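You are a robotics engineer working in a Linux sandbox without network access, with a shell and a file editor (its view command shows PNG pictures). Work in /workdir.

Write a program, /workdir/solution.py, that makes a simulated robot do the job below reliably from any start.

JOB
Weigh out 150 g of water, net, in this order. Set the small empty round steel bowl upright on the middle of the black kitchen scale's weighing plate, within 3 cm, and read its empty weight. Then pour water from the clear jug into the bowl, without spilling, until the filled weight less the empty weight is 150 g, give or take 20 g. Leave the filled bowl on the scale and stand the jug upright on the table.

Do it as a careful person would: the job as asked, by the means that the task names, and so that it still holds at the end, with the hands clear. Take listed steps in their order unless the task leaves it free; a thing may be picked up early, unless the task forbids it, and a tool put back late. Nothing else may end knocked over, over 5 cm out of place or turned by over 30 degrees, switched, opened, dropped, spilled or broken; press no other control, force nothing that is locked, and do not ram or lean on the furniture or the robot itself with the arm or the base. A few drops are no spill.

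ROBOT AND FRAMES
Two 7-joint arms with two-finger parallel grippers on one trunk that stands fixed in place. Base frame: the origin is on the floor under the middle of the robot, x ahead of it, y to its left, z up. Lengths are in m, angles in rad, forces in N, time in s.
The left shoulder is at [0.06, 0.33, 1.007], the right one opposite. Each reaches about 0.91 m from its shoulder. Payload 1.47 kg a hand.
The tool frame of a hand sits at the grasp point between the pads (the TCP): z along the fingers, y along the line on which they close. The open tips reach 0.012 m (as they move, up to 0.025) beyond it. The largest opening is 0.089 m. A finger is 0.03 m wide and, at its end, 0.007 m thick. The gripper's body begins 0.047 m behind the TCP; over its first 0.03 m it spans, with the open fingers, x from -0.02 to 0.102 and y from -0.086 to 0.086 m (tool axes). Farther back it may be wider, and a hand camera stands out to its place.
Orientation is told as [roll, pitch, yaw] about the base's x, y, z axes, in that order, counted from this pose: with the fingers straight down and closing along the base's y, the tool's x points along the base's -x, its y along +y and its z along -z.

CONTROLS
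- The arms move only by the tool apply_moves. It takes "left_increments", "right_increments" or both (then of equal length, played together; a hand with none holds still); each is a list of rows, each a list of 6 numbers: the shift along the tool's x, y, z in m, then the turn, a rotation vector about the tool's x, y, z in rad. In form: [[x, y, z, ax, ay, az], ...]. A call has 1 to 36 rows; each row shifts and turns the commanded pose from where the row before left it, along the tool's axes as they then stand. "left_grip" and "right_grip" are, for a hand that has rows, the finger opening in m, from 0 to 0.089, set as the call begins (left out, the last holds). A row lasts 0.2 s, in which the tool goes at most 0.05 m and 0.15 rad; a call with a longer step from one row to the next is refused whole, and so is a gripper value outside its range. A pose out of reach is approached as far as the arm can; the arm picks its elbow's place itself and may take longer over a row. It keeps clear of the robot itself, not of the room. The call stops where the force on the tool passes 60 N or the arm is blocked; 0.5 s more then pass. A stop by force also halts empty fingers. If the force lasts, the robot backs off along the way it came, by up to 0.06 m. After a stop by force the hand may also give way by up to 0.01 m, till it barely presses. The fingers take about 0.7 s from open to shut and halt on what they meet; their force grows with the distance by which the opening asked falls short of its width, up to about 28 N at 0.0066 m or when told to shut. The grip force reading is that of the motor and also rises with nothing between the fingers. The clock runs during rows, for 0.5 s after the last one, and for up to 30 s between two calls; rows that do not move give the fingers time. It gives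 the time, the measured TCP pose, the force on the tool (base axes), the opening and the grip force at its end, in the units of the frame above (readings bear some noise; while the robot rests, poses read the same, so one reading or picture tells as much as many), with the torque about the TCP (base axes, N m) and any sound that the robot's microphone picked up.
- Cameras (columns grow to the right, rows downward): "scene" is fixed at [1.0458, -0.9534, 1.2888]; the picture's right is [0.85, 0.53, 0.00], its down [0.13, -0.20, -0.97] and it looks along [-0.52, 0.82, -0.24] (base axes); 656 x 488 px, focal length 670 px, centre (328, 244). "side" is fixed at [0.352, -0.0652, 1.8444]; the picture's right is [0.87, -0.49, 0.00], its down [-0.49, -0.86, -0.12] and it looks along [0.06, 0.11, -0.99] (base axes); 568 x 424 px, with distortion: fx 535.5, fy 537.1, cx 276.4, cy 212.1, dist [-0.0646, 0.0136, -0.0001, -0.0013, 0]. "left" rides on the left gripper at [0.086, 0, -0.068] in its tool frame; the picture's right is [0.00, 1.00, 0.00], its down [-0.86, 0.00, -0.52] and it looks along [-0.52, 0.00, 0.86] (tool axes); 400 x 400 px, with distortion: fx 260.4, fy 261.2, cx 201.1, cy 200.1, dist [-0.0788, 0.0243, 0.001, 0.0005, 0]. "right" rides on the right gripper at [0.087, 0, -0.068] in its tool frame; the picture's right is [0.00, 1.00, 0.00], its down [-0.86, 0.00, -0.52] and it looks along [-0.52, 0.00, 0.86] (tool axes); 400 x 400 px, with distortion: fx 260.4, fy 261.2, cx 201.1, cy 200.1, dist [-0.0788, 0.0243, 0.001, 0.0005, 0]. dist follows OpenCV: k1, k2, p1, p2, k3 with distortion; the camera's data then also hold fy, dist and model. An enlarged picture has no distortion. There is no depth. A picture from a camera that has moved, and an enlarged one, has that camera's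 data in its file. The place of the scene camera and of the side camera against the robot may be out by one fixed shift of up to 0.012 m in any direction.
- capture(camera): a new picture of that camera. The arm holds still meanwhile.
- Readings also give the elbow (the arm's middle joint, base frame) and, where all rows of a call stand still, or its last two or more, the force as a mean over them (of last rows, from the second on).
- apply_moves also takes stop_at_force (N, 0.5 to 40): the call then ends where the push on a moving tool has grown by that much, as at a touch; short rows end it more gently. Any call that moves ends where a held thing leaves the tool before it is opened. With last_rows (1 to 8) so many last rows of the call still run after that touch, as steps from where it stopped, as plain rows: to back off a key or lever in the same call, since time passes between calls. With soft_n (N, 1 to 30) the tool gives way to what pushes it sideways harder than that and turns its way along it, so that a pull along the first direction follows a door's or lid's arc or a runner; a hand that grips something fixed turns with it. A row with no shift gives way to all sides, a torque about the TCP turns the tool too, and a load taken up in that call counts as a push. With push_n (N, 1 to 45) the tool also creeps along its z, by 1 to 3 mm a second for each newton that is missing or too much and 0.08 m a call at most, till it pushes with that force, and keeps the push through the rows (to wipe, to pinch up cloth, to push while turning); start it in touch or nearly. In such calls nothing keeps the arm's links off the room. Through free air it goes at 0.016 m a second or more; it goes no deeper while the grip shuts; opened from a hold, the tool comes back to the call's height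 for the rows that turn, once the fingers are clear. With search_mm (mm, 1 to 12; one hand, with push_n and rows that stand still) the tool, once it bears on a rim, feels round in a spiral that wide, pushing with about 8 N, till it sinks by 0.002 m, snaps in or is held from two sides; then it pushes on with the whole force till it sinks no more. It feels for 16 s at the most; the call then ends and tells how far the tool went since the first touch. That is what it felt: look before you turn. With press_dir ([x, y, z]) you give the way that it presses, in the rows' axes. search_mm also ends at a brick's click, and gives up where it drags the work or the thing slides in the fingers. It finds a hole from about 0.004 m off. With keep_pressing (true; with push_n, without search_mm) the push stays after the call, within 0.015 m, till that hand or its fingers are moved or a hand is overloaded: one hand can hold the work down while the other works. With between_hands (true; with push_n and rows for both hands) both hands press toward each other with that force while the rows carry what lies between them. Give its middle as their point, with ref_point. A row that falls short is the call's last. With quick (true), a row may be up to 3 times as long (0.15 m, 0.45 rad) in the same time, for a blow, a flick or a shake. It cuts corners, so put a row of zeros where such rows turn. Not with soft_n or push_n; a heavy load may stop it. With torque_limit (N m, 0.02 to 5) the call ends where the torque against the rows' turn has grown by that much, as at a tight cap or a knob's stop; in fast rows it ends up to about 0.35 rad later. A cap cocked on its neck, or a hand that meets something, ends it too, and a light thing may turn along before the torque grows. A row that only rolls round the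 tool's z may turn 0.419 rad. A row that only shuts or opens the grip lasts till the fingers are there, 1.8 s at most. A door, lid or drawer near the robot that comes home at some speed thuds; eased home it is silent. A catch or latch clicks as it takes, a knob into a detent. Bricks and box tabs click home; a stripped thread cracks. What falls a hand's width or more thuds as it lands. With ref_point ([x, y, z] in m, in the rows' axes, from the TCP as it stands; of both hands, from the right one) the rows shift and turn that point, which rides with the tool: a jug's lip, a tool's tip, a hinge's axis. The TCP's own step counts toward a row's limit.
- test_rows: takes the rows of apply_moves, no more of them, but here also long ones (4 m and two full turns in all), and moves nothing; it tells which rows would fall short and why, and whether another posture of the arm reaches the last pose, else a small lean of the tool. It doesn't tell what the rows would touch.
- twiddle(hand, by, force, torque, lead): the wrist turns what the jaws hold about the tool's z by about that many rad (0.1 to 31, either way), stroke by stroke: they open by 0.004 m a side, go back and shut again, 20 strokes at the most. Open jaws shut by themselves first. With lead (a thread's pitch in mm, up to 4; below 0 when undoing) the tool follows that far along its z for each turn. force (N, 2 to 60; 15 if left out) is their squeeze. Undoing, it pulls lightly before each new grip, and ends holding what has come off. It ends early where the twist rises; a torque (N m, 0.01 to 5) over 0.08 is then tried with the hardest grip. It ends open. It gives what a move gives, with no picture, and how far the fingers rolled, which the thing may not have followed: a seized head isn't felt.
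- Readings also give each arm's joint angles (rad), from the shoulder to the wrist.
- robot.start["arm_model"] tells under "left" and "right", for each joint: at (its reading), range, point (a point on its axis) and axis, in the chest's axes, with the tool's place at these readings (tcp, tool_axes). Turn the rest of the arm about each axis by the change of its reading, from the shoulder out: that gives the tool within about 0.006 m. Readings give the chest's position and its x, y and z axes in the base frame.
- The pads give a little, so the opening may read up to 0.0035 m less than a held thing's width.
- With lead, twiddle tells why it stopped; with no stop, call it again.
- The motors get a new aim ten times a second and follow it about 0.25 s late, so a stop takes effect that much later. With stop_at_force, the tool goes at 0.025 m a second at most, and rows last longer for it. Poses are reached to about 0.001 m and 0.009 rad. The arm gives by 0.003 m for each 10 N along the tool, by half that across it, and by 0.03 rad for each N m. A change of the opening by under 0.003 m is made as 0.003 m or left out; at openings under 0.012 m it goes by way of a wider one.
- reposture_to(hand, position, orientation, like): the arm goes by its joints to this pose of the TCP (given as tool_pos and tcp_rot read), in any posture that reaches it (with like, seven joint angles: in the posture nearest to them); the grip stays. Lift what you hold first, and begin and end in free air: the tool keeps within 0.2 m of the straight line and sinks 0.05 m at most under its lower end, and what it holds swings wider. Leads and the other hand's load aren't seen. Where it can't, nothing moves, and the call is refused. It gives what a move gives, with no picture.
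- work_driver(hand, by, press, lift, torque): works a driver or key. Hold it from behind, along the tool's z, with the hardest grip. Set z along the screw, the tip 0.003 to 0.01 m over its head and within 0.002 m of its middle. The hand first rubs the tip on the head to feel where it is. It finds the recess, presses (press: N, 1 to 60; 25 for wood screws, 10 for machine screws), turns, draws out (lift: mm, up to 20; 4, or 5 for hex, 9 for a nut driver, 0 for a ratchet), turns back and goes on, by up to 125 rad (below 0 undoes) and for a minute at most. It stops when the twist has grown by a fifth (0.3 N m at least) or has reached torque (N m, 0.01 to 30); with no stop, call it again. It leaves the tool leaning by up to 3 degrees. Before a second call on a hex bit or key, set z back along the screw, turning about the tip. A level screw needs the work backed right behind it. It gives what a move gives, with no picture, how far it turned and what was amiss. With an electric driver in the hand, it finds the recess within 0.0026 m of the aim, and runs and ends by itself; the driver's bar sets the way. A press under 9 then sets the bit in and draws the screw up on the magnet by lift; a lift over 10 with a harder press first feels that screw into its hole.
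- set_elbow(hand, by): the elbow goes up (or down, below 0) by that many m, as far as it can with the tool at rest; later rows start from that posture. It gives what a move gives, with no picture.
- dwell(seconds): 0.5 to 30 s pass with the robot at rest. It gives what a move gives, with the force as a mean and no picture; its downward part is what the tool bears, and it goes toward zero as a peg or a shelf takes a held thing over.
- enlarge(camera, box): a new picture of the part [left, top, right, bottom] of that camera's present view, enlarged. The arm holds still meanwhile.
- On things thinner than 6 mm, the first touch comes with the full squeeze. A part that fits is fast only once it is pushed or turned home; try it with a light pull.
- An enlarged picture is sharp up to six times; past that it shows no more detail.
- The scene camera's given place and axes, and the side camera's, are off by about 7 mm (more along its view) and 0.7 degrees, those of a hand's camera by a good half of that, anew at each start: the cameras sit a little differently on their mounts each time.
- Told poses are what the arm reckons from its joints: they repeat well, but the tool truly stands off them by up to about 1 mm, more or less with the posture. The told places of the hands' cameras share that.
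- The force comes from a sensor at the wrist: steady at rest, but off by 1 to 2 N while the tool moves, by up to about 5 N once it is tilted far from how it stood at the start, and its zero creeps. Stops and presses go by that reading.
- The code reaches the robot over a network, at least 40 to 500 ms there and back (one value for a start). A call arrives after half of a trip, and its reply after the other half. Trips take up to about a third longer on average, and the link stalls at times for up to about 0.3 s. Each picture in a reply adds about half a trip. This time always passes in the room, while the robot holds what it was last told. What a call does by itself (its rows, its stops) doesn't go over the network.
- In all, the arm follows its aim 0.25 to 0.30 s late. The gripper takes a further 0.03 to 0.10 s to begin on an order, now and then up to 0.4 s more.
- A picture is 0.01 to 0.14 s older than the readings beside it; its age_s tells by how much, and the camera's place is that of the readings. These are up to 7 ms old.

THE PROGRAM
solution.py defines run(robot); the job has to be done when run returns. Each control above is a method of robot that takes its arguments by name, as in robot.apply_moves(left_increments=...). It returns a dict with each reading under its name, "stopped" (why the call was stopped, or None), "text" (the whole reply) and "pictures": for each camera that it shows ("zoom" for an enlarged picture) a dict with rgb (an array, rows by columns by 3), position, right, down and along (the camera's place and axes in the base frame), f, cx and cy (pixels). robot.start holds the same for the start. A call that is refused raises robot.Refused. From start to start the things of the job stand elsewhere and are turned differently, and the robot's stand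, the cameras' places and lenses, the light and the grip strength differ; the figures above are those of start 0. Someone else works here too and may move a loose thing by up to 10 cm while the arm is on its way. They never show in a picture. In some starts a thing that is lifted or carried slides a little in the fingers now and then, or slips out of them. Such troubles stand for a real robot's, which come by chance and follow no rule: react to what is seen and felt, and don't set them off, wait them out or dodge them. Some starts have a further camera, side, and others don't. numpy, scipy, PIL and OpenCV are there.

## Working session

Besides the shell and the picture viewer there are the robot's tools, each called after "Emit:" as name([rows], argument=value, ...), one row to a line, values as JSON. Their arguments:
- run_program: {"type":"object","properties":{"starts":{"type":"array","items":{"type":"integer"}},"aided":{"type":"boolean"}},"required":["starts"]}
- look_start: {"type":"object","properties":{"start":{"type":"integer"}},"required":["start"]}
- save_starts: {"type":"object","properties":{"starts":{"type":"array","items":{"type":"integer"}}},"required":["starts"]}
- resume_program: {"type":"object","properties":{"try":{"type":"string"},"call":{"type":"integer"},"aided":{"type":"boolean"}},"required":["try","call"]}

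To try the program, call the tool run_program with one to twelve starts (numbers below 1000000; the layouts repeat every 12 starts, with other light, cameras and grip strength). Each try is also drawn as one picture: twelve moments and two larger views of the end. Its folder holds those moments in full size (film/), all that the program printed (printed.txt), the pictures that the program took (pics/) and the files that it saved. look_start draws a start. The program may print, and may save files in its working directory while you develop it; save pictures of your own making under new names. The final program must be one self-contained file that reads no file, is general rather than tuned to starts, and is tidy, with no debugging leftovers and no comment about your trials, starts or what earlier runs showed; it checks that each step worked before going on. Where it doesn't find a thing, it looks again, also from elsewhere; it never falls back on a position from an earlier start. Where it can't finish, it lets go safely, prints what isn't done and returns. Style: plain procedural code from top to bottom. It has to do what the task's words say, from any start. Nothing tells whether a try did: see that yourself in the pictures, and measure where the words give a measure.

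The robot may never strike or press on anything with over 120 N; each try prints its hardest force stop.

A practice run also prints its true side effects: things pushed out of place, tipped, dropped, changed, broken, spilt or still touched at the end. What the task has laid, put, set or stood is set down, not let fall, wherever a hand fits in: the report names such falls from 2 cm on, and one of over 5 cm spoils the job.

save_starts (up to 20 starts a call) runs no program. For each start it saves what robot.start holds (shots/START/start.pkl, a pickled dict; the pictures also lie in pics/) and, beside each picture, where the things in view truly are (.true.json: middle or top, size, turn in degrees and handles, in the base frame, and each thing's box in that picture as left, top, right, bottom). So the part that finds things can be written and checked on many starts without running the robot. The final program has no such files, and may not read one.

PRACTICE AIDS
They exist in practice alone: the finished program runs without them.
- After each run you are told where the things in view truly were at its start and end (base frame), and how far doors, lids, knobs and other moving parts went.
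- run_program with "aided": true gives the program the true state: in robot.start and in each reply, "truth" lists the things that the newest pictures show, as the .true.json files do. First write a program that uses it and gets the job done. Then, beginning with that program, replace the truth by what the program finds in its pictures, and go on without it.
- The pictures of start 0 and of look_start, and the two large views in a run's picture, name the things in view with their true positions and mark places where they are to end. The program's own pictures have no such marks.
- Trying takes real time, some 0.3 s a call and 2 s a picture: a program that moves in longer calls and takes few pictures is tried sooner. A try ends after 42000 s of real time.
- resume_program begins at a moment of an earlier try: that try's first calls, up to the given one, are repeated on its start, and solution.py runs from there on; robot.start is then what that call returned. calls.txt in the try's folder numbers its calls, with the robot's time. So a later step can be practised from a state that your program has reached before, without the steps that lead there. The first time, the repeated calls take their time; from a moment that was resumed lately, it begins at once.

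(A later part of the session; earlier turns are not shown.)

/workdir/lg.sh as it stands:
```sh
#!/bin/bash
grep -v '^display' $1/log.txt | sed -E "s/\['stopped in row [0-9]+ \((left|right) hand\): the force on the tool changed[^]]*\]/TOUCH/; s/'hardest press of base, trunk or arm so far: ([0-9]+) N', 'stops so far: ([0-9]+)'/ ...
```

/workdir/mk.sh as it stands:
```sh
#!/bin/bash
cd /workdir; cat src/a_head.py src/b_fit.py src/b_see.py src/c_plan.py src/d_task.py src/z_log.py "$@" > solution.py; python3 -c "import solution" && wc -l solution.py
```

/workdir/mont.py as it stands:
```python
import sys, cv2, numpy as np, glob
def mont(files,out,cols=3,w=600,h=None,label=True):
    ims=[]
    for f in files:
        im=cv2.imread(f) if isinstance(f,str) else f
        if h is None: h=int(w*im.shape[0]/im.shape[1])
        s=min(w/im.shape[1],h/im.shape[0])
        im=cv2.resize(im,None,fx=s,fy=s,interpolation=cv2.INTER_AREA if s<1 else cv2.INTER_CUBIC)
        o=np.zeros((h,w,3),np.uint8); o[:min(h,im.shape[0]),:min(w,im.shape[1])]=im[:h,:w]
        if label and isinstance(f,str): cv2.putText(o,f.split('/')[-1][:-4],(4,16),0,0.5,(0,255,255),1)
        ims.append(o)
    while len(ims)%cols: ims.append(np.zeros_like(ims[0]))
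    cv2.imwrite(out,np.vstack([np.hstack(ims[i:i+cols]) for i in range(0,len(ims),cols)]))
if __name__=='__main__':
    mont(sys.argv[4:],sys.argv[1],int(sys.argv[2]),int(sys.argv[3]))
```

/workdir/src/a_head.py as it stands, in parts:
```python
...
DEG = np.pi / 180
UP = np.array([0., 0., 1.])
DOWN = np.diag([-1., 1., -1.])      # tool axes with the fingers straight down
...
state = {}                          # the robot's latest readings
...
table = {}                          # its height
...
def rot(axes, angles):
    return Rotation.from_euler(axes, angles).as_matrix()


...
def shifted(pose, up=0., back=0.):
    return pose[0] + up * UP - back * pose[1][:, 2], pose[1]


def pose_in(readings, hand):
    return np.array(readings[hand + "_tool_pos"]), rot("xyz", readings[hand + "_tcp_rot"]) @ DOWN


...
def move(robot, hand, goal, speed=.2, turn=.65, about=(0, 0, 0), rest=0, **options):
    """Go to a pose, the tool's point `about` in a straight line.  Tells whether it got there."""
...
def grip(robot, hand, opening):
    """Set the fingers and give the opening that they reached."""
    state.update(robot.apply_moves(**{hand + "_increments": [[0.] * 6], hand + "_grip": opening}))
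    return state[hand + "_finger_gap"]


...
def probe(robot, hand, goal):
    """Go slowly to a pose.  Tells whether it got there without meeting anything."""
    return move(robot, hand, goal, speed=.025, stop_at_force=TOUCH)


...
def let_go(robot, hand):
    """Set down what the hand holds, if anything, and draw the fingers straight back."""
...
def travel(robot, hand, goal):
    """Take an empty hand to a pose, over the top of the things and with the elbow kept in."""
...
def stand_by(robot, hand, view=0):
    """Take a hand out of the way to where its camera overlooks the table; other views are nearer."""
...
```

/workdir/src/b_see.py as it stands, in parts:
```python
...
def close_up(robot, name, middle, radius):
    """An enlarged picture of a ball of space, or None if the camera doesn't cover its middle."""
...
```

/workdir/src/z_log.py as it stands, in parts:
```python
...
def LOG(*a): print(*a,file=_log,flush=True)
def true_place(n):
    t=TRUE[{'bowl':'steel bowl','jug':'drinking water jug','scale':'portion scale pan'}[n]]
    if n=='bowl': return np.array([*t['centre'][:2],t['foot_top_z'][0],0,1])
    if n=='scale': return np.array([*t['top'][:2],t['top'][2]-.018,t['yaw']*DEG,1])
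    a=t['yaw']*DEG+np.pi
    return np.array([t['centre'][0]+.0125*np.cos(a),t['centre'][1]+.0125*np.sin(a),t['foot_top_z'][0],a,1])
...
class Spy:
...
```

View /workdir/runs/015_start39/film.png

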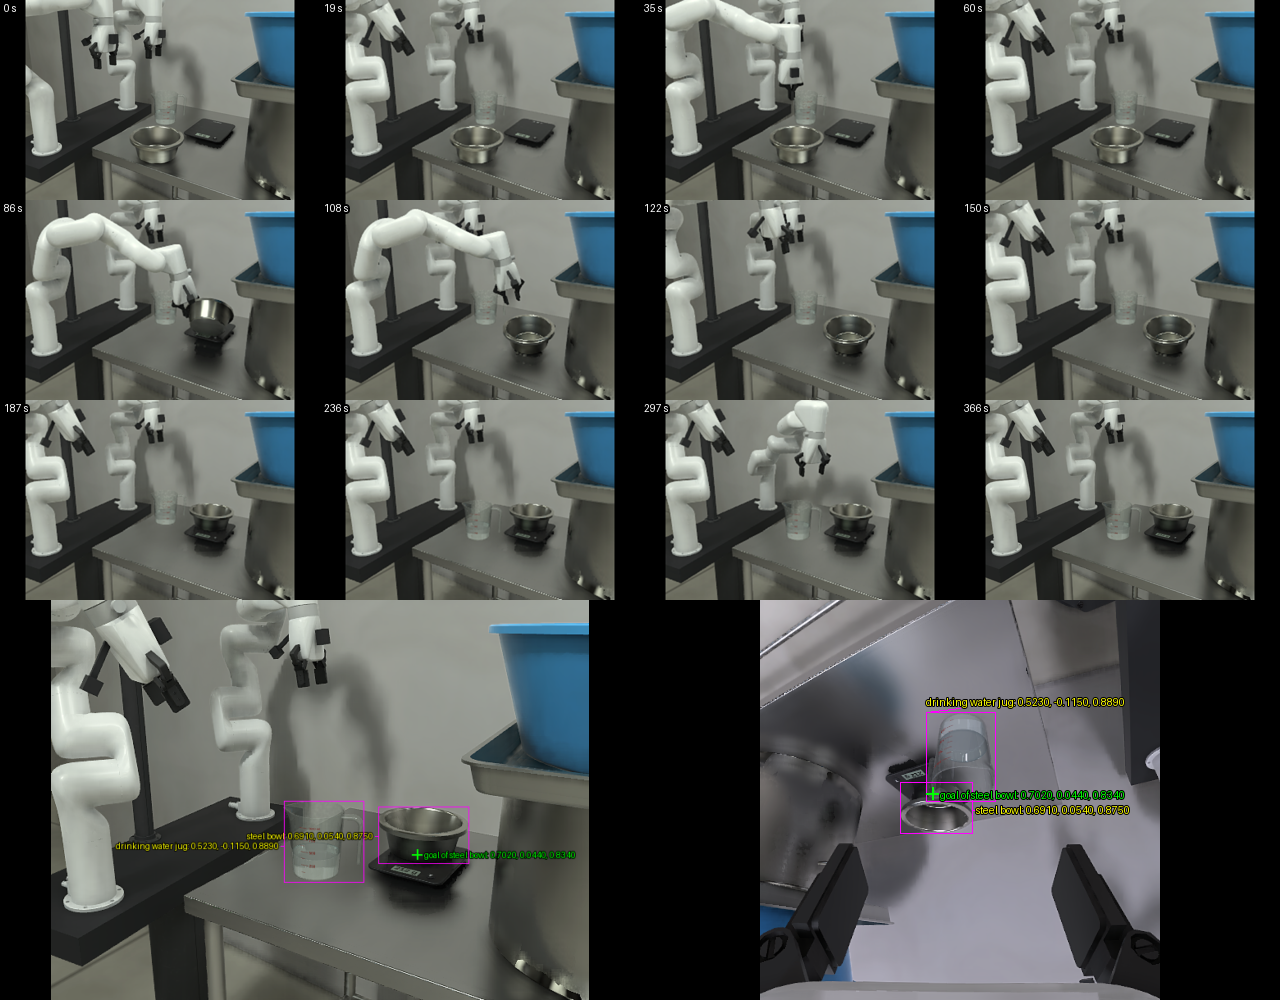

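```bash
cd /workdir && ./lg.sh runs/015_start39 | head -n 92 | grep -v '^look\|^sighting' | cut -c1-230
```

```text
R 5.3 [.36,-.38,1.21] F [.1,.4,.0] gap .0888 q [-.6,-.6,.0,1.9,.5,1.8,1.6] e-.26 6s 
L 7.6 [.36,.151,1.2] F [.3,.2,-.1] gap .0888 q [.7,-.5,-.1,1.8,-.1,1.6,-2.5] e0.38 2s 
mounts {'right': array([ .00052319, .00048898,-.00510168]),'left': array([-.00368794, .00040959, .00099567])}
feel right [ .48037847 -.12668657 .845 ] .24585934949614835
r 28.4 [.36,-.38,1.21] F [-.2,.4,-.1] gap .0 q [-.6,-.6,.0,1.9,.5,1.8,1.6] e-.26 4s 
R 33.1 [.48,-.127,1.05] F [.1,.2,-.2] gap .0 q [.2,-.0,.3,1.8,.0,1.3,-1.9] e-.31 6s 
r 34.7 [.48,-.127,1.005] F [.1,.2,.1] gap .0 q [.2,-.0,.3,2.0,.0,1.2,-1.9] e-.31 2s 
r 41.4 [.481,-.127,.871] F [.2,-.1,.0] gap .0 q [.2,.1,.3,2.2,-.0,.8,-1.9] e-.30 9s 
r 45.1 [.481,-.127,.841] F [.0,-.1,.5] gap .0 q [.2,.2,.3,2.2,-.1,.7,-1.9] e-.30 5s TOUCH 
felt .8157
r 47.8 [.481,-.126,1.05] F [.2,.1,-.2] gap .0 q [.2,-.0,.3,1.9,.0,1.3,-1.9] e-.31 3s 
R 52.5 [.36,-.38,1.21] F [.2,.3,.0] gap .0 q [-.7,-.6,.0,1.9,.5,1.8,1.6] e-.26 6s 
r 54.0 [.36,-.38,1.21] F [.2,.2,-.1] gap .0884 q [-.7,-.6,.0,1.9,.5,1.8,1.6] e-.26 1s 
plan right [[220.0,-90.0,.0],[220.0,-90.0,.0]] .05 [[.581,-.27],[.691,-.01],[.7,.043]]
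R 68.3 [.499,-.338,1.05] F [-.3,.1,.3] gap .0884 q [-.4,-.3,.2,2.1,.3,1.1,.6] e-.30 5s 
r 70.2 [.499,-.338,.95] F [-.1,.0,.1] gap .0884 q [-.4,-.2,.3,2.4,.3,.8,.6] e-.31 2s 
r 74.9 [.499,-.338,.95] F [-.1,.0,.2] gap .0543 q [-.4,-.2,.3,2.4,.3,.8,.6] e-.31 3s 
r 76.2 [.502,-.338,.935] F [.0,.0,.2] gap .0543 q [-.4,-.2,.3,2.4,.3,.8,.6] e-.32 1s 
r 79.1 [.51,-.331,.892] F [-.1,.0,.2] gap .0543 q [-.3,-.1,.3,2.4,.3,.6,.6] e-.33 3s 
r 80.3 [.511,-.332,.893] F [-.3,-.8,1.8] gap .0189 q [-.3,-.1,.3,2.4,.3,.6,.6] e-.33 2s <bowl [.58,-.271,.857] foot .816 yaw -164.0 tilt 0>
r 82.2 [.511,-.331,.931] F [-.1,.1,-2.1] gap .0196 q [-.3,-.1,.3,2.4,.3,.8,.6] e-.32 3s <bowl [.575,-.275,.873] foot .81 yaw -164.0 tilt 11>
r 85.6 [.623,-.067,.936] F [-1.3,-1.6,3.4] gap .02 q [.0,.4,.5,1.8,-.2,.8,1.4] e-.31 5s <bowl [.713,-.068,.912] foot .799 yaw -178.0 tilt 53>
r 87.0 [.632,-.017,.936] F [-.7,-3.7,7.7] gap .02 q [.1,.5,.4,1.6,-.2,.8,1.5] e-.29 3s <bowl [.722,-.018,.912] foot .799 yaw -178.0 tilt 54>
r 104.4 [.632,-.015,.936] F [-.4,.2,.4] gap .02 q [.1,.5,.4,1.6,-.2,.8,1.5] e-.29 6s TOUCH <bowl [.722,-.016,.912] foot .799 yaw -178.0 tilt 53>
r 105.7 [.632,-.016,.936] F [-.3,-.1,.1] gap .0439 q [.1,.5,.4,1.6,-.2,.8,1.5] e-.29 3s ['heard: click'] <bowl [.734,-.122,.868] foot .802 yaw 133.0 tilt 12>
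r 108.0 [.621,-.024,.984] F [-.1,-.1,.0] gap .0439 q [.1,.4,.5,1.6,-.2,.9,1.5] e-.29 5s 
r 109.6 [.621,-.024,1.048] F [-.2,.1,.0] gap .0439 q [.1,.4,.5,1.5,-.2,1.1,1.5] e-.29 4s 
R 111.7 [.36,-.38,1.21] F [-.1,.4,.0] gap .0439 q [-.7,-.6,.0,1.9,.5,1.8,1.6] e-.26 4s 
r 113.0 [.36,-.38,1.21] F [-.2,.4,-.1] gap .0884 q [-.6,-.6,.0,1.9,.5,1.8,1.6] e-.26 3s 
R 122.0 [.46,-.201,1.2] F [.0,.1,.1] gap .0884 q [.2,-.2,.0,1.6,.2,1.6,2.1] e-.33 7s 
L 123.5 [.461,.17,1.201] F [-.1,.6,.2] gap .0888 q [.2,.0,.1,1.3,.1,1.9,-2.4] e0.31 3s 
R 130.4 [.36,-.381,1.21] F [.0,.1,-.2] gap .0884 q [-.7,-.6,.0,1.9,.5,1.8,1.6] e-.26 5s 
L 131.9 [.36,.15,1.2] F [.2,.2,-.2] gap .0888 q [.7,-.4,-.0,1.8,-.1,1.6,-2.5] e0.38 4s 
bowl off .15569681646742287
plan right [[220.0,-90.0,.0],[220.0,-90.0,.0]] .05 [[.742,-.107],[.71,.013],[.7,.043]]
R 153.9 [.656,-.178,1.049] F [-.1,.1,-.2] gap .0884 q [.2,.3,.1,1.5,.1,1.1,1.0] e-.30 9s 
r 156.7 [.657,-.179,.954] F [-.1,.1,.0] gap .0884 q [.2,.3,.1,1.7,.1,.8,1.0] e-.30 6s 
r 161.0 [.657,-.179,.954] F [-.1,.1,.0] gap .0556 q [.2,.3,.1,1.7,.1,.8,1.0] e-.30 6s 
r 162.3 [.653,-.193,.938] F [.0,.1,.0] gap .0556 q [.1,.3,.1,1.8,.1,.8,1.0] e-.31 3s 
r 165.4 [.662,-.185,.895] F [-.1,.1,.1] gap .0556 q [.1,.4,.1,1.8,.2,.7,1.0] e-.30 7s 
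r 166.7 [.663,-.187,.896] F [1.0,-1.8,2.3] gap .0208 q [.1,.4,.1,1.8,.2,.7,1.0] e-.30 3s <bowl [.732,-.12,.869] foot .805 yaw 136.0 tilt 11>
r 168.6 [.662,-.184,.933] F [.1,-.1,-2.1] gap .0192 q [.2,.4,.1,1.7,.1,.8,1.0] e-.30 3s <bowl [.727,-.118,.892] foot .84 yaw 137.0 tilt 7>
r 170.7 [.637,-.048,.934] F [-.1,.2,-1.9] gap .0192 q [.4,.4,.1,1.7,.0,.8,1.3] e-.27 3s <bowl [.702,.018,.895] foot .843 yaw 137.0 tilt 7>
r 172.1 [.627,-.018,.935] F [-.1,.2,-2.1] gap .0192 q [.4,.4,.1,1.6,.0,.8,1.3] e-.26 2s <bowl [.692,.048,.895] foot .843 yaw 137.0 tilt 7>
r 177.1 [.628,-.018,.921] F [-.7,-.1,.3] gap .0192 q [.4,.5,.1,1.7,.0,.8,1.3] e-.25 6s TOUCH <bowl [.693,.048,.882] foot .83 yaw 137.0 tilt 7>
r 178.2 [.628,-.018,.92] F [-.2,.1,.1] gap .0436 q [.4,.5,.1,1.6,.0,.8,1.3] e-.25 2s <bowl [.691,.054,.875] foot .834 yaw 146.0 tilt 0>
r 180.5 [.618,-.026,.968] F [-.1,.2,.2] gap .0436 q [.4,.4,.1,1.6,.0,.9,1.3] e-.26 3s 
r 182.2 [.618,-.026,1.05] F [-.1,.0,.1] gap .0436 q [.4,.3,.1,1.4,.0,1.1,1.4] e-.27 2s 
R 184.2 [.36,-.381,1.21] F [-.2,.5,.4] gap .0436 q [-.6,-.6,.0,1.9,.5,1.8,1.6] e-.26 2s 
```

```bash
cd /workdir && ./lg.sh runs/015_start0 | cut -c1-200 | sed -E 's/ q \[[^]]*\]//'
```

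```text
R 5.3 [.36,-.38,1.21] F [-1.7,1.2,.6] gap .0888 e-.26 6s 
L 7.5 [.36,.15,1.2] F [.0,.2,.1] gap .0888 e0.38 2s 
mounts {'right': array([-.00180495,-.00159259, .00054389]),'left': array([.00113005,.00340817,.0020365 ])}
sighting scale [.575,.125,.82,.14,1.0] 1.35
look 1 scale [.575,.125] l .52 [-11,1] y1 s1.00 | r .65 [-5,3] y1 s1.00 | s .47 [5,-3] y0 s0.98
sighting bowl [.565,-.16,.82,.0,1.0] 1.48
look 2 bowl [.565,-.16] l .64 [5,0] y0 s1.01 | r .49 [-1,3] y0 s1.01 | s .57 [4,1] y0 s1.00
sighting jug [.365,.12,.82,.0,1.0] .96
look 3 jug [.365,.12] l .52 [3,0] y-0 s1.01 | r .47 [-5,4] y2 s1.00 | s .52 [4,-2] y0 s1.00
feel left [ .38514527 -.11362692 .845 ] .10871811948637394
l 27.8 [.36,.15,1.2] F [-.2,-.1,-.2] gap .0 e0.38 4s 
L 30.1 [.385,-.112,1.05] F [.0,.2,.0] gap .0 e0.24 3s 
l 32.3 [.385,-.115,1.006] F [-.2,.1,-.1] gap .0 e0.23 3s 
l 38.9 [.385,-.112,.87] F [.1,.1,.0] gap .0 e0.21 8s 
l 42.1 [.385,-.113,.848] F [-.3,.2,.6] gap .0 e0.21 5s TOUCH 
felt .8235
l 44.5 [.384,-.111,1.049] F [.1,.0,-.2] gap .0 e0.24 3s 
L 46.1 [.36,.15,1.201] F [-.4,-.1,.1] gap .0 e0.38 2s 
l 47.5 [.36,.15,1.2] F [-.1,-.1,.1] gap .0888 e0.38 2s 
look 4 scale [.572,.128] l .61 [3,3] y0 s0.99 | r .65 [-8,-3] y1 s0.99 | s .46 [9,-11] y0 s0.98
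look 5 bowl [.563,-.161] l .62 [2,3] y0 s1.00 | r .48 [-4,1] y0 s1.00 | s .58 [7,-5] y0 s0.99
look 6 jug [.365,.119] l .51 [1,1] y-0 s1.00 | r .49 [-6,-1] y2 s0.99 | s .52 [8,-10] y1 s0.99
look 7 scale [.584,.129] l .52 [-13,1] y1 s0.99 | r .67 [-8,-3] y1 s0.99 | s .47 [10,-10] y-0 s0.98
look 8 bowl [.561,-.162] l .62 [2,2] y0 s1.00 | r .49 [-3,0] y0 s1.00 | s .57 [7,-5] y0 s1.00
look 9 jug [.364,.12] l .51 [2,1] y-1 s1.00 | r .48 [-6,-1] y2 s0.99 | s .52 [8,-9] y1 s0.99
shift [.36403709 .11996952] False
L 62.6 [.446,.1,1.05] F [-.2,.1,.0] gap .0888 e0.30 5s 
l 64.0 [.446,.101,1.019] F [-.1,-.1,.2] gap .0888 e0.30 2s 
look 10 jug [.364,.12] l .55 [-5,0] y0 s1.00 | r .45 [-6,-1] y2 s1.00 | s .52 [8,-9] y1 s0.98
l 67.6 [.446,.101,1.019] F [-.2,-.2,.3] gap .0547 e0.30 3s 
l 68.8 [.439,.1,1.004] F [.0,.0,.1] gap .0547 e0.30 1s 
l 72.2 [.44,.1,.948] F [-.1,.2,.2] gap .0547 e0.30 3s 
l 73.3 [.44,.1,.948] F [.0,.1,.3] gap .032 e0.30 1s 
l 75.3 [.423,.104,.949] F [2.2,-.5,1.3] gap .032 e0.30 3s < jug [.367,.117,.896] foot .824 yaw -12.0 tilt 0>
l 76.3 [.422,.104,.949] F [-.3,.2,3.3] gap .0211 e0.31 2s < jug [.365,.117,.896] foot .824 yaw -13.0 tilt 0>
l 77.5 [.423,.104,.963] F [-.2,.0,-4.8] gap .0211 e0.31 2s < jug [.366,.117,.91] foot .837 yaw -13.0 tilt 0>
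l 78.9 [.433,.104,.963] F [-.2,-.1,-4.8] gap .0211 e0.30 2s < jug [.375,.117,.91] foot .837 yaw -13.0 tilt 0>
l 80.1 [.434,.104,.964] F [-.1,.0,-4.9] gap .0211 e0.30 2s < jug [.376,.117,.912] foot .839 yaw -13.0 tilt 0>
l 83.3 [.366,.048,.963] F [-.1,.0,-5.3] gap .0211 e0.31 6s < jug [.364,.107,.91] foot .838 yaw -88.0 tilt 0>
l 85.8 [.367,.048,.949] F [-.2,.0,-5.0] gap .0211 e0.31 4s TOUCH < jug [.365,.107,.896] foot .824 yaw -88.0 tilt 0>
l 87.1 [.367,.049,.948] F [-.1,-.1,.0] gap .0552 e0.31 2s 
l 89.7 [.366,.036,1.088] F [-.1,.2,.0] gap .0552 e0.31 3s 
l 90.9 [.367,.036,1.088] F [-.1,.0,.0] gap .0888 e0.31 1s 
look 11 jug [.364,.121] l .46 [0,5] y-0 s1.00 | r .48 [-4,0] y0 s0.99 | s .48 [10,-8] y-0 s0.99
L 96.2 [.36,.15,1.2] F [-.1,-.1,-.2] gap .0888 e0.39 5s 
look 12 bowl [.561,-.162] l .63 [2,3] y0 s1.00 | r .51 [-3,1] y0 s1.00 | s .57 [7,-5] y0 s0.99
look 13 jug [.365,.124] l .53 [5,3] y-1 s1.01 | r .48 [-4,0] y0 s0.99 | s .50 [10,-8] y-1 s0.99
look 14 scale [.569,.128] l .62 [1,5] y1 s1.02 | r .65 [-8,-3] y1 s0.99 | s .46 [8,-10] y0 s0.98
bowl off .289418751071194
plan right [[210.0,-90.0,.0],[240.0,-90.0,.0]] .11 [[.561,-.162],[.591,.078],[.569,.128]]
R 104.3 [.469,-.214,1.05] F [-.7,1.1,.0] gap .0888 e-.28 4s 
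r 106.1 [.469,-.216,.958] F [-.8,.5,.4] gap .0888 e-.28 2s <bowl [.624,-.127,.864] foot .824 yaw -87.0 tilt 0>
enlarge <bowl [.627,-.126,.864] foot .824 yaw -87.0 tilt 0>
look 15 bowl [.561,-.162] l .07 [-90,-12] y0 s1.05 | r .20 [-39,-54] y0 s0.95 | s .16 [-34,-23] y0 s1.05
r 108.8 [.469,-.216,1.051] F [-.8,.4,.0] gap .0888 e-.28 5s 
R 110.5 [.36,-.381,1.21] F [-1.6,1.2,.5] gap .0888 e-.26 4s 
look 16 bowl [.561,-.162] l .08 [-83,-11] y0 s1.06 | r .10 [-46,-54] y0 s1.04 | s .19 [-33,-16] y0 s1.00
sighting bowl [.63,-.125,.824,.0,1.0] 1.45
look 17 bowl [.63,-.125] l .50 [2,3] y0 s1.00 | r .48 [-4,1] y0 s1.00 | s .59 [7,-4] y0 s0.99
look 18 jug [.369,.122] l .55 [4,2] y-0 s1.00 | r .48 [-4,0] y-0 s0.99 | s .52 [10,-8] y-1 s0.99
look 19 scale [.569,.128] l .62 [1,5] y1 s1.02 | r .53 [-8,-2] y1 s0.99 | s .23 [2,-23] y0 s1.07
bowl off .2586920474313807
plan right [[210.0,-90.0,.0],[240.0,-90.0,.0]] .11 [[.626,-.125],[.589,.085],[.569,.128]]
R 122.9 [.534,-.179,1.051] F [-.2,.6,.2] gap .0888 e-.30 10s 
r 125.5 [.535,-.177,.957] F [-.6,.5,.5] gap .0888 e-.31 6s 
look 20 bowl [.626,-.125] l .46 [3,3] y0 s1.00 | r .55 [-1,1] y0 s1.00 | s .59 [6,-5] y0 s0.99
look 21 jug [.368,.121] l .53 [4,2] y-0 s1.00 | s .23 [11,-7] y-1 s0.98
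r 129.7 [.535,-.177,.957] F [-.8,.1,.6] gap .0547 e-.31 6s 
r 130.9 [.538,-.176,.943] F [-.3,.1,.5] gap .0547 e-.31 3s 
r 133.7 [.547,-.169,.899] F [-1.1,.5,.5] gap .0547 e-.32 7s 
r 134.9 [.548,-.169,.9] F [-.4,.5,.8] gap .0189 e-.32 2s <bowl [.626,-.122,.864] foot .824 yaw -85.0 tilt 0>
r 136.9 [.548,-.171,.939] F [-.7,.6,-1.8] gap .0189 e-.32 4s <bowl [.626,-.124,.902] foot .86 yaw -86.0 tilt 1>
r 139.4 [.526,.021,.939] F [-.3,.8,-1.9] gap .0189 e-.30 5s <bowl [.59,.087,.9] foot .856 yaw -69.0 tilt 2>
r 141.1 [.523,.049,.939] F [-.9,.6,-1.8] gap .0189 e-.30 3s <bowl [.568,.129,.899] foot .854 yaw -54.0 tilt 2>
look 22 scale [.569,.128] l .24 [-6,14] y8 s0.96 | r .57 [-1,2] y0 s0.99 | s .58 [8,-11] y1 s0.98
r 146.2 [.524,.05,.922] F [-1.2,.4,-.1] gap .0189 e-.29 8s TOUCH <bowl [.569,.13,.883] foot .841 yaw -54.0 tilt 1>
r 147.4 [.524,.049,.921] F [-1.0,.8,.2] gap .0432 e-.29 2s <bowl [.57,.13,.882] foot .842 yaw -56.0 tilt 0>
r 149.7 [.517,.038,.97] F [-.3,.9,.6] gap .0432 e-.30 3s 
r 151.3 [.517,.038,1.051] F [-.7,.8,.1] gap .0432 e-.30 2s 
R 153.1 [.36,-.38,1.21] F [-1.8,.8,.8] gap .0432 e-.26 2s 
r 154.4 [.36,-.381,1.21] F [-1.4,1.0,.6] gap .0883 e-.26 1s 
look 23 bowl [.569,.128] l .65 [6,2] y0 s0.99 | r .45 [-7,-2] y0 s0.99 | s .50 [8,-9] y0 s0.98
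look 24 jug [.368,.121] l .54 [4,2] y-0 s1.00 | r .48 [-4,0] y-0 s0.99 | s .51 [10,-8] y-1 s0.99
look 25 scale [.569,.128] l .28 [4,7] y1 s0.95 | r .59 [-9,-2] y1 s1.00 | s .60 [9,-10] y0 s0.99
bowl off .0073504459127100045
R 162.0 [.551,-.174,1.128] F [-.6,.6,.4] gap .0883 e-.32 4s 
R 166.4 [.361,-.379,1.21] F [-1.7,1.0,.4] gap .0883 e-.26 3s 
shift [ .3942178 -.06 ] False
L 169.2 [.371,.037,1.05] F [-.3,.1,.2] gap .0888 e0.31 3s 
l 170.7 [.37,.038,1.018] F [.0,-.2,.2] gap .0888 e0.31 2s 
look 26 jug [.368,.122] l .47 [1,5] y-1 s1.00 | r .42 [-4,1] y0 s0.99 | s .48 [10,-8] y-0 s0.99
l 175.2 [.37,.038,1.018] F [-.1,.1,.2] gap .0547 e0.31 4s 
l 176.3 [.366,.041,1.003] F [-.2,.0,.0] gap .0547 e0.31 1s 
l 179.8 [.367,.04,.948] F [-.2,-.1,.2] gap .0547 e0.30 3s 
l 180.8 [.367,.04,.948] F [.0,.0,.1] gap .032 e0.30 1s 
l 182.8 [.366,.058,.948] F [-.6,-1.9,1.4] gap .032 e0.31 3s < jug [.366,.116,.896] foot .824 yaw -89.0 tilt 0>
l 183.9 [.366,.058,.949] F [-1.2,.1,2.9] gap .0211 e0.31 2s 
l 185.1 [.366,.058,.963] F [-.3,-.1,-5.0] gap .0211 e0.31 2s < jug [.365,.116,.909] foot .836 yaw -89.0 tilt 1>
l 186.9 [.356,-.032,.962] F [-.2,.0,-4.7] gap .0211 e0.27 3s < jug [.355,.027,.91] foot .837 yaw -89.0 tilt 0>
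l 188.9 [.396,-.131,.962] F [-.4,-.1,-4.6] gap .0211 e0.20 4s < jug [.394,-.073,.909] foot .836 yaw -89.0 tilt 1>
l 192.4 [.322,-.066,.962] F [-.6,.2,-5.3] gap .0211 e0.29 6s < jug [.379,-.06,.905] foot .827 yaw -175.0 tilt 3>
l 194.3 [.323,-.066,.956] F [-.5,.1,-3.2] gap .0211 e0.29 4s TOUCH < jug [.38,-.06,.899] foot .822 yaw -175.0 tilt 3>
l 195.7 [.323,-.066,.956] F [-.4,.1,.0] gap .0552 e0.29 2s < jug [.378,-.054,.896] foot .824 yaw 179.0 tilt 0>
l 198.3 [.311,-.067,1.096] F [-.3,.0,.1] gap .0552 e0.30 3s 
l 199.5 [.311,-.067,1.096] F [-.3,.0,-.3] gap .0888 e0.30 1s 
look 27 jug [.394,-.06] l .47 [2,2] y1 s1.00 | r .40 [-1,1] y-1 s1.00 | s .47 [11,-6] y1 s0.99
l 203.7 [.311,-.067,1.096] F [-.3,.0,-.1] gap .0339 e0.30 4s 
L 206.7 [.3,-.004,1.087] F [-.6,.4,.0] gap .0339 e0.37 3s 
l 208.3 [.299,-.004,1.007] F [-.5,-.1,.2] gap .0339 e0.34 2s 
l 212.9 [.3,-.004,.926] F [-.5,.1,.3] gap .0339 e0.31 5s 
look 28 jug [.393,-.053] l .18 [-11,-15] y-1 s0.98 | r .41 [-1,1] y-0 s1.00 | s .45 [11,-7] y0 s0.99
l 218.3 [.299,-.048,.928] F [-.9,.5,.4] gap .0339 e0.29 6s 
R 220.9 [.55,-.175,1.128] F [.0,.4,.6] gap .0883 e-.32 3s 
look 29 bowl [.575,.132] r .42 [-3,-1] y0 s1.00 | s .49 [8,-9] y0 s0.99
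l 226.4 [.298,-.048,.928] F [-1.9,1.0,1.2] gap .0104 e0.29 2s 
l 228.2 [.299,-.048,.962] F [-.6,.1,-5.0] gap .0109 e0.31 3s < jug [.378,-.055,.927] foot .851 yaw 179.0 tilt 3>
dwell < jug [.378,-.055,.928] foot .852 yaw 179.0 tilt 2>
first drop 56.2
l 232.8 [.336,.003,.997] F [-.5,-.1,-5.1] gap .0109 e0.37 4s < jug [.398,.031,.943] foot .849 yaw -151.0 tilt 17>
l 236.8 [.41,.044,1.062] F [-.7,.2,-4.9] gap .0109 e0.38 39s < jug [.442,.055,.982] foot .869 yaw -151.0 tilt 46>
POUR 46.2 150 236.8
l 239.9 [.396,.036,1.058] F [-.5,.1,-5.0] gap .0109 e0.38 25s < jug [.443,.056,.988] foot .879 yaw -151.0 tilt 33>
l 242.3 [.336,.003,.996] F [-.8,.7,-4.6] gap .0109 e0.37 4s < jug [.399,.032,.943] foot .848 yaw -151.0 tilt 16>
l 245.0 [.299,-.049,.962] F [-.3,.2,-4.9] gap .0109 e0.31 5s < jug [.379,-.055,.928] foot .853 yaw 179.0 tilt 2>
l 249.1 [.299,-.049,.93] F [.0,.1,-3.3] gap .0109 e0.29 7s TOUCH < jug [.379,-.055,.897] foot .823 yaw 179.0 tilt 1>
l 250.1 [.299,-.049,.93] F [-.7,.3,.3] gap .0352 e0.29 2s < jug [.379,-.055,.896] foot .824 yaw 178.0 tilt 0>
l 252.3 [.299,.002,.928] F [-.7,.2,.1] gap .0352 e0.31 3s 
R 256.7 [.36,-.38,1.21] F [-1.1,1.5,.5] gap .0883 e-.26 3s 
l 258.7 [.299,.002,1.05] F [-.5,.3,.0] gap .0352 e0.36 2s 
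L 261.7 [.36,.15,1.2] F [-.2,-.2,.0] gap .0352 e0.38 4s 
l 263.0 [.36,.15,1.201] F [-.2,-.2,.1] gap .0888 e0.38 1s 
look 30 bowl [.575,.132] l .66 [6,2] y0 s0.99 | r .43 [-6,-1] y0 s0.99 | s .51 [8,-9] y0 s0.98
look 31 jug [.393,-.053] l .55 [4,2] y1 s1.01 | r .41 [-1,0] y-1 s1.00 | s .50 [11,-6] y2 s0.99
look 32 scale [.569,.128] l .31 [5,2] y-1 s0.99 | r .57 [-8,-2] y1 s1.00 | s .60 [9,-10] y0 s0.99
```

```bash
cd /workdir && cat > src/x_rim.py <<'E'

# experiment: rim holds
from PIL import Image
def run(robot):
    robot=Spy(robot); state.update(robot.start); table['height']=true_place('bowl')[2]
    hand='right'; side=250*DEG
    stand_by(robot,'left')
    for k,(lean,depth) in enumerate([(30,.022),(15,.034),(38,.012),(25,.030),(15,.012),(15,.022),(30,.012)]):
        robot.capture(camera='scene'); b=true_place('bowl'); b[2]=table['height']
        axes=rot('z',side)@rot('zxy',[-90*DEG,0,lean*DEG])@DOWN
        pose=(b[:3]+rot('z',side)@[.0935,0,.073]+depth*axes[:,2],axes)
        LOG('==== lean',lean,'depth',depth)
        if k==0: travel(robot,hand,shifted(pose,back=.08))
        else: move(robot,hand,shifted(pose,back=.08))
        grip(robot,hand,.055)
        probe(robot,hand,pose); grip(robot,hand,0)
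        move(robot,hand,shifted(pose,up=.04),speed=.06)
        p=close_up(robot,'scene',b[:3]+.1*UP,.16); Image.fromarray(p['rgb']).save('rim_%d.png'%k)
        move(robot,hand,(pose[0]+[.0,.05,.04],axes),speed=.14); move(robot,hand,shifted(pose,up=.04),speed=.14)
        let_go(robot,hand); move(robot,hand,shifted(pose_in(state,hand),back=.03))
E
./mk.sh src/x_rim.py
```

```text
852 solution.py
```

Emit:
run_program(starts=[39,3], aided=true)

```text
start 39: the program ran to its end; ended at 164 s after 92 calls; force stops 0; side effects: none; picture: runs/016_start39/film.png
truly, at the start (base frame, m): steel bowl middle [0.581, -0.273, 0.857], turned -166.0 degrees; portion scale pan top [0.701, 0.043, 0.834], turned -6.0 degrees; drinking water jug middle [0.476, 0.057, 0.889], turned 34.0 degrees; portion scale middle [0.7, 0.025, 0.825], turned -6.0 degrees
truly, at the end (base frame, m): steel bowl middle [0.621, -0.287, 0.857], turned -159.0 degrees; portion scale pan top [0.701, 0.043, 0.834], turned -6.0 degrees; drinking water jug middle [0.476, 0.057, 0.889], turned 34.0 degrees; portion scale tare button middle [0.746, -0.066, 0.835], slid to -0.0 (shut 0.0, open 0.002)
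truly, parts that move: portion scale tare button slides from 0 (shut) to 2 (open) mm: -0 at the start, -0 to -0 on the way, -0 at the end

start 3: the program ran to its end; ended at 164 s after 93 calls; force stops 0; side effects: none; picture: runs/016_start3/film.png
truly, at the start (base frame, m): steel bowl middle [0.581, -0.273, 0.857], turned -166.0 degrees; portion scale pan top [0.701, 0.043, 0.834], turned -6.0 degrees; drinking water jug middle [0.476, 0.057, 0.889], turned 34.0 degrees
truly, at the end (base frame, m): steel bowl middle [0.564, -0.291, 0.857], turned -155.0 degrees; portion scale pan top [0.701, 0.043, 0.834], turned -6.0 degrees; drinking water jug middle [0.476, 0.057, 0.889], turned 34.0 degrees; portion scale tare button middle [0.746, -0.066, 0.835], slid to -0.0 (shut 0.0, open 0.002)
truly, parts that move: portion scale tare button slides from 0 (shut) to 2 (open) mm: -0 at the start, -0 to -0 on the way, -0 at the end
```

```bash
cd /workdir && for s in 39 3; do ./lg.sh runs/016_start$s | grep -E '====|<bowl|TOUCH' | sed -E 's/ q \[[^]]*\]//; s/ e-?[0-9.]+ [0-9]+s//' | cut -c1-170; done; python3 mont.py /tmp/m.png 4 400 runs/016_start3/rim_*.png
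```

```text
==== lean 30 depth .022
r 13.8 [.553,-.35,.87] F [.1,.5,-.1] gap .0144 <bowl [.579,-.273,.863] foot .814 yaw -165.0 tilt 4>
r 15.7 [.553,-.351,.911] F [.0,.5,-2.2] gap .0144 <bowl [.579,-.274,.905] foot .855 yaw -165.0 tilt 5>
r 17.6 [.553,-.3,.91] F [-.1,.5,-2.1] gap .014 <bowl [.58,-.223,.904] foot .854 yaw -165.0 tilt 4>
r 19.2 [.553,-.351,.91] F [.0,.4,-2.3] gap .014 <bowl [.58,-.275,.905] foot .854 yaw -165.0 tilt 5>
r 24.2 [.553,-.352,.866] F [.1,.5,-2.1] gap .014 TOUCH <bowl [.579,-.275,.862] foot .811 yaw -165.0 tilt 5>
r 25.3 [.553,-.352,.867] F [-.1,.5,-.1] gap .0376 <bowl [.58,-.275,.857] foot .816 yaw -165.0 tilt 0>
==== lean 15 depth .034
r 37.9 [.552,-.355,.857] F [.6,.8,2.5] gap .0127 <bowl [.577,-.28,.857] foot .816 yaw -165.0 tilt 0>
r 39.8 [.551,-.355,.894] F [-.1,.1,-2.6] gap .0104 <bowl [.575,-.282,.884] foot .827 yaw -164.0 tilt 8>
r 41.7 [.551,-.304,.897] F [.2,.1,-2.0] gap .0104 <bowl [.575,-.232,.887] foot .832 yaw -164.0 tilt 7>
r 43.2 [.551,-.355,.896] F [.1,.2,-2.3] gap .0104 <bowl [.576,-.282,.887] foot .832 yaw -165.0 tilt 7>
r 47.2 [.552,-.354,.866] F [.5,.3,-.6] gap .0112 TOUCH <bowl [.576,-.281,.861] foot .812 yaw -164.0 tilt 4>
r 48.3 [.552,-.354,.866] F [.0,.3,-.2] gap .0348 <bowl [.576,-.281,.857] foot .816 yaw -164.0 tilt 0>
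==== lean 38 depth .012
r 53.8 [.53,-.408,.942] F [.1,.8,.0] gap .0348 <bowl [.642,-.261,.857] foot .816 yaw -164.0 tilt 0>
r 59.1 [.546,-.361,.879] F [.1,.6,.0] gap .0549 <bowl [.644,-.258,.857] foot .816 yaw -165.0 tilt 0>
==== lean 25 depth .03
r 79.4 [.617,-.335,.862] F [.1,.3,.4] gap .0112 <bowl [.641,-.26,.858] foot .815 yaw -163.0 tilt 2>
r 81.3 [.616,-.334,.903] F [.0,.5,-2.3] gap .012 <bowl [.641,-.259,.899] foot .854 yaw -163.0 tilt 2>
r 83.3 [.616,-.283,.901] F [-.1,.4,-2.1] gap .012 <bowl [.641,-.208,.897] foot .853 yaw -163.0 tilt 2>
r 84.8 [.616,-.335,.902] F [.0,.4,-2.1] gap .012 <bowl [.641,-.26,.898] foot .854 yaw -163.0 tilt 1>
r 89.5 [.616,-.335,.863] F [.0,.3,-1.8] gap .012 TOUCH <bowl [.641,-.26,.858] foot .815 yaw -163.0 tilt 1>
r 90.8 [.616,-.335,.863] F [.0,.3,-.1] gap .0356 <bowl [.642,-.26,.857] foot .816 yaw -163.0 tilt 0>
==== lean 15 depth .012
r 102.4 [.611,-.345,.877] F [.7,.4,1.3] gap .0185 <bowl [.639,-.261,.857] foot .816 yaw -162.0 tilt 0>
r 104.3 [.611,-.344,.916] F [.0,.1,-.2] gap .0196 <bowl [.635,-.267,.869] foot .802 yaw -161.0 tilt 13>
r 106.2 [.611,-.295,.918] F [-.1,.0,.0] gap .0196 <bowl [.636,-.218,.87] foot .804 yaw -162.0 tilt 12>
r 108.5 [.611,-.344,.917] F [-.1,.2,.0] gap .0196 <bowl [.636,-.267,.871] foot .805 yaw -162.0 tilt 12>
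r 112.6 [.611,-.345,.886] F [.2,.1,.3] gap .0185 TOUCH <bowl [.639,-.259,.857] foot .816 yaw -161.0 tilt 0>
==== lean 15 depth .022
r 126.2 [.61,-.342,.869] F [.6,.3,2.7] gap .0127 <bowl [.635,-.264,.858] foot .815 yaw -159.0 tilt 2>
r 128.1 [.608,-.341,.906] F [-.1,.2,-2.2] gap .0123 <bowl [.633,-.265,.892] foot .843 yaw -159.0 tilt 4>
r 130.1 [.609,-.291,.908] F [.0,.1,-2.0] gap .0123 <bowl [.634,-.214,.895] foot .849 yaw -159.0 tilt 3>
r 131.6 [.609,-.342,.907] F [.0,.4,-2.1] gap .0123 <bowl [.633,-.265,.894] foot .848 yaw -159.0 tilt 3>
r 135.5 [.609,-.341,.876] F [-.2,.3,-1.8] gap .0123 TOUCH <bowl [.633,-.265,.861] foot .811 yaw -159.0 tilt 4>
r 136.8 [.609,-.342,.877] F [-.2,.3,-.8] gap .0364 <bowl [.633,-.269,.858] foot .816 yaw -159.0 tilt 1>
r 138.9 [.605,-.354,.926] F [-.1,.0,-.6] gap .0364 <bowl [.623,-.295,.875] foot .793 yaw -160.0 tilt 20>
r 140.1 [.602,-.362,.954] F [-.3,.0,-.6] gap .0364 <bowl [.623,-.293,.874] foot .794 yaw -161.0 tilt 20>
==== lean 30 depth .012
r 141.8 [.58,-.411,.947] F [.0,.6,-.3] gap .0364 <bowl [.624,-.289,.857] foot .816 yaw -161.0 tilt 0>
r 148.8 [.593,-.376,.878] F [.5,.8,.2] gap .0196 <bowl [.619,-.294,.858] foot .815 yaw -159.0 tilt 1>
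r 150.7 [.592,-.375,.918] F [-.1,.5,-2.2] gap .02 <bowl [.619,-.295,.874] foot .816 yaw -159.0 tilt 8>
r 153.3 [.594,-.326,.919] F [.0,.6,-2.3] gap .02 <bowl [.621,-.245,.876] foot .819 yaw -159.0 tilt 8>
r 155.6 [.593,-.374,.918] F [.0,.7,-2.4] gap .02 <bowl [.62,-.293,.874] foot .816 yaw -159.0 tilt 8>
r 159.3 [.593,-.374,.89] F [.2,.3,.2] gap .02 TOUCH <bowl [.621,-.287,.857] foot .816 yaw -159.0 tilt 0>
==== lean 30 depth .022
r 13.3 [.553,-.351,.869] F [.1,.0,-.4] gap .0136 <bowl [.577,-.274,.864] foot .814 yaw -164.0 tilt 5>
r 15.1 [.553,-.351,.911] F [.1,-.5,-2.6] gap .0136 <bowl [.578,-.273,.907] foot .855 yaw -164.0 tilt 5>
r 16.7 [.552,-.301,.91] F [.8,-.7,-2.1] gap .0136 <bowl [.577,-.224,.906] foot .854 yaw -164.0 tilt 5>
r 18.2 [.553,-.351,.91] F [-.5,-.6,-2.6] gap .0136 <bowl [.577,-.273,.906] foot .855 yaw -164.0 tilt 5>
r 23.1 [.553,-.35,.866] F [.0,-.3,-2.2] gap .0136 TOUCH <bowl [.577,-.273,.862] foot .811 yaw -164.0 tilt 5>
r 24.1 [.553,-.35,.866] F [-.1,-.1,-.4] gap .0372 <bowl [.578,-.274,.857] foot .816 yaw -163.0 tilt 0>
==== lean 15 depth .034
r 36.9 [.549,-.353,.858] F [.5,-.1,1.7] gap .0124 <bowl [.575,-.278,.857] foot .816 yaw -162.0 tilt 0>
r 38.7 [.549,-.353,.896] F [.2,.0,-2.4] gap .01 <bowl [.572,-.28,.883] foot .824 yaw -161.0 tilt 9>
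r 40.4 [.549,-.303,.896] F [-.1,-.2,-2.1] gap .01 <bowl [.572,-.23,.884] foot .827 yaw -161.0 tilt 8>
r 42.5 [.55,-.354,.896] F [-.3,-.2,-2.2] gap .01 <bowl [.573,-.281,.884] foot .827 yaw -161.0 tilt 8>
r 46.2 [.55,-.354,.87] F [-.1,-.2,.0] gap .0108 TOUCH <bowl [.573,-.28,.862] foot .811 yaw -161.0 tilt 5>
r 47.4 [.55,-.353,.869] F [-.2,-.2,-.4] gap .0348 <bowl [.575,-.276,.857] foot .816 yaw -161.0 tilt 0>
==== lean 38 depth .012
r 60.4 [.545,-.358,.88] F [.0,-.2,-.5] gap .0216 <bowl [.574,-.276,.87] foot .814 yaw -160.0 tilt 7>
r 62.9 [.546,-.357,.919] F [.2,.0,-2.1] gap .0216 <bowl [.574,-.275,.909] foot .853 yaw -160.0 tilt 8>
r 64.6 [.546,-.306,.919] F [.0,-.5,-2.5] gap .0216 <bowl [.575,-.225,.91] foot .853 yaw -160.0 tilt 8>
r 66.0 [.544,-.357,.92] F [-.1,-.4,-2.5] gap .0216 <bowl [.573,-.276,.91] foot .853 yaw -160.0 tilt 8>
r 71.0 [.545,-.357,.873] F [-.1,-.5,-2.4] gap .0216 TOUCH <bowl [.574,-.275,.865] foot .807 yaw -160.0 tilt 8>
r 72.0 [.545,-.357,.874] F [-.1,-.2,-.3] gap .0456 <bowl [.573,-.278,.857] foot .816 yaw -160.0 tilt 0>
==== lean 25 depth .03
r 83.3 [.546,-.353,.861] F [-.5,-.2,-.5] gap .0096 <bowl [.567,-.278,.857] foot .816 yaw -156.0 tilt 0>
r 85.2 [.545,-.354,.902] F [-.3,-.5,-2.9] gap .0096 <bowl [.567,-.279,.899] foot .856 yaw -156.0 tilt 1>
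r 86.8 [.546,-.304,.902] F [-.1,-.3,-2.3] gap .0096 <bowl [.567,-.229,.898] foot .856 yaw -156.0 tilt 1>
r 88.2 [.546,-.355,.902] F [-.2,-.1,-2.4] gap .0096 <bowl [.567,-.28,.898] foot .856 yaw -156.0 tilt 1>
r 92.8 [.546,-.354,.861] F [-.2,-.3,-2.3] gap .0096 TOUCH <bowl [.567,-.279,.857] foot .816 yaw -156.0 tilt 0>
==== lean 15 depth .012
r 105.4 [.535,-.364,.879] F [-.2,.2,.1] gap .018 <bowl [.565,-.28,.857] foot .816 yaw -155.0 tilt 0>
r 107.2 [.535,-.364,.917] F [-.1,.3,-2.5] gap .018 <bowl [.565,-.28,.894] foot .851 yaw -155.0 tilt 1>
r 109.0 [.536,-.314,.917] F [-.1,.1,-2.4] gap .018 <bowl [.566,-.23,.893] foot .851 yaw -155.0 tilt 1>
r 110.4 [.536,-.365,.917] F [-.1,.0,-2.2] gap .018 <bowl [.566,-.281,.894] foot .852 yaw -155.0 tilt 1>
r 114.9 [.537,-.364,.879] F [.2,-.1,-1.2] gap .018 TOUCH <bowl [.567,-.28,.857] foot .816 yaw -155.0 tilt 0>
==== lean 15 depth .022
r 126.8 [.537,-.362,.868] F [-.4,-.1,1.4] gap .012 <bowl [.565,-.286,.858] foot .815 yaw -155.0 tilt 1>
r 128.6 [.537,-.362,.907] F [.0,.0,-2.4] gap .0116 <bowl [.565,-.287,.895] foot .849 yaw -155.0 tilt 3>
r 130.3 [.537,-.312,.907] F [-.1,.0,-2.3] gap .0116 <bowl [.564,-.237,.896] foot .85 yaw -155.0 tilt 2>
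r 131.6 [.537,-.363,.908] F [-.2,.1,-2.6] gap .0116 <bowl [.564,-.287,.897] foot .851 yaw -155.0 tilt 2>
r 136.4 [.538,-.362,.868] F [.1,.3,-1.5] gap .0116 TOUCH <bowl [.565,-.287,.858] foot .815 yaw -155.0 tilt 1>
r 137.4 [.537,-.362,.868] F [-.2,.1,-.3] gap .0356 <bowl [.565,-.288,.857] foot .816 yaw -155.0 tilt 0>
==== lean 30 depth .012
r 149.5 [.535,-.37,.88] F [.0,.0,-.3] gap .0212 <bowl [.565,-.29,.861] foot .819 yaw -155.0 tilt 1>
r 152.0 [.536,-.371,.918] F [-.1,-.1,-2.5] gap .0212 <bowl [.564,-.29,.901] foot .856 yaw -155.0 tilt 2>
r 153.7 [.535,-.319,.918] F [-.1,-.1,-2.3] gap .0212 <bowl [.565,-.239,.901] foot .856 yaw -155.0 tilt 2>
r 155.1 [.534,-.37,.919] F [.3,.0,-2.3] gap .0212 <bowl [.564,-.29,.901] foot .858 yaw -155.0 tilt 1>
r 159.9 [.535,-.37,.876] F [.1,-.6,-.2] gap .0212 TOUCH <bowl [.565,-.29,.858] foot .815 yaw -155.0 tilt 1>
r 160.9 [.534,-.37,.876] F [-.2,-.1,-.3] gap .0456 <bowl [.564,-.291,.857] foot .816 yaw -155.0 tilt 0>
```

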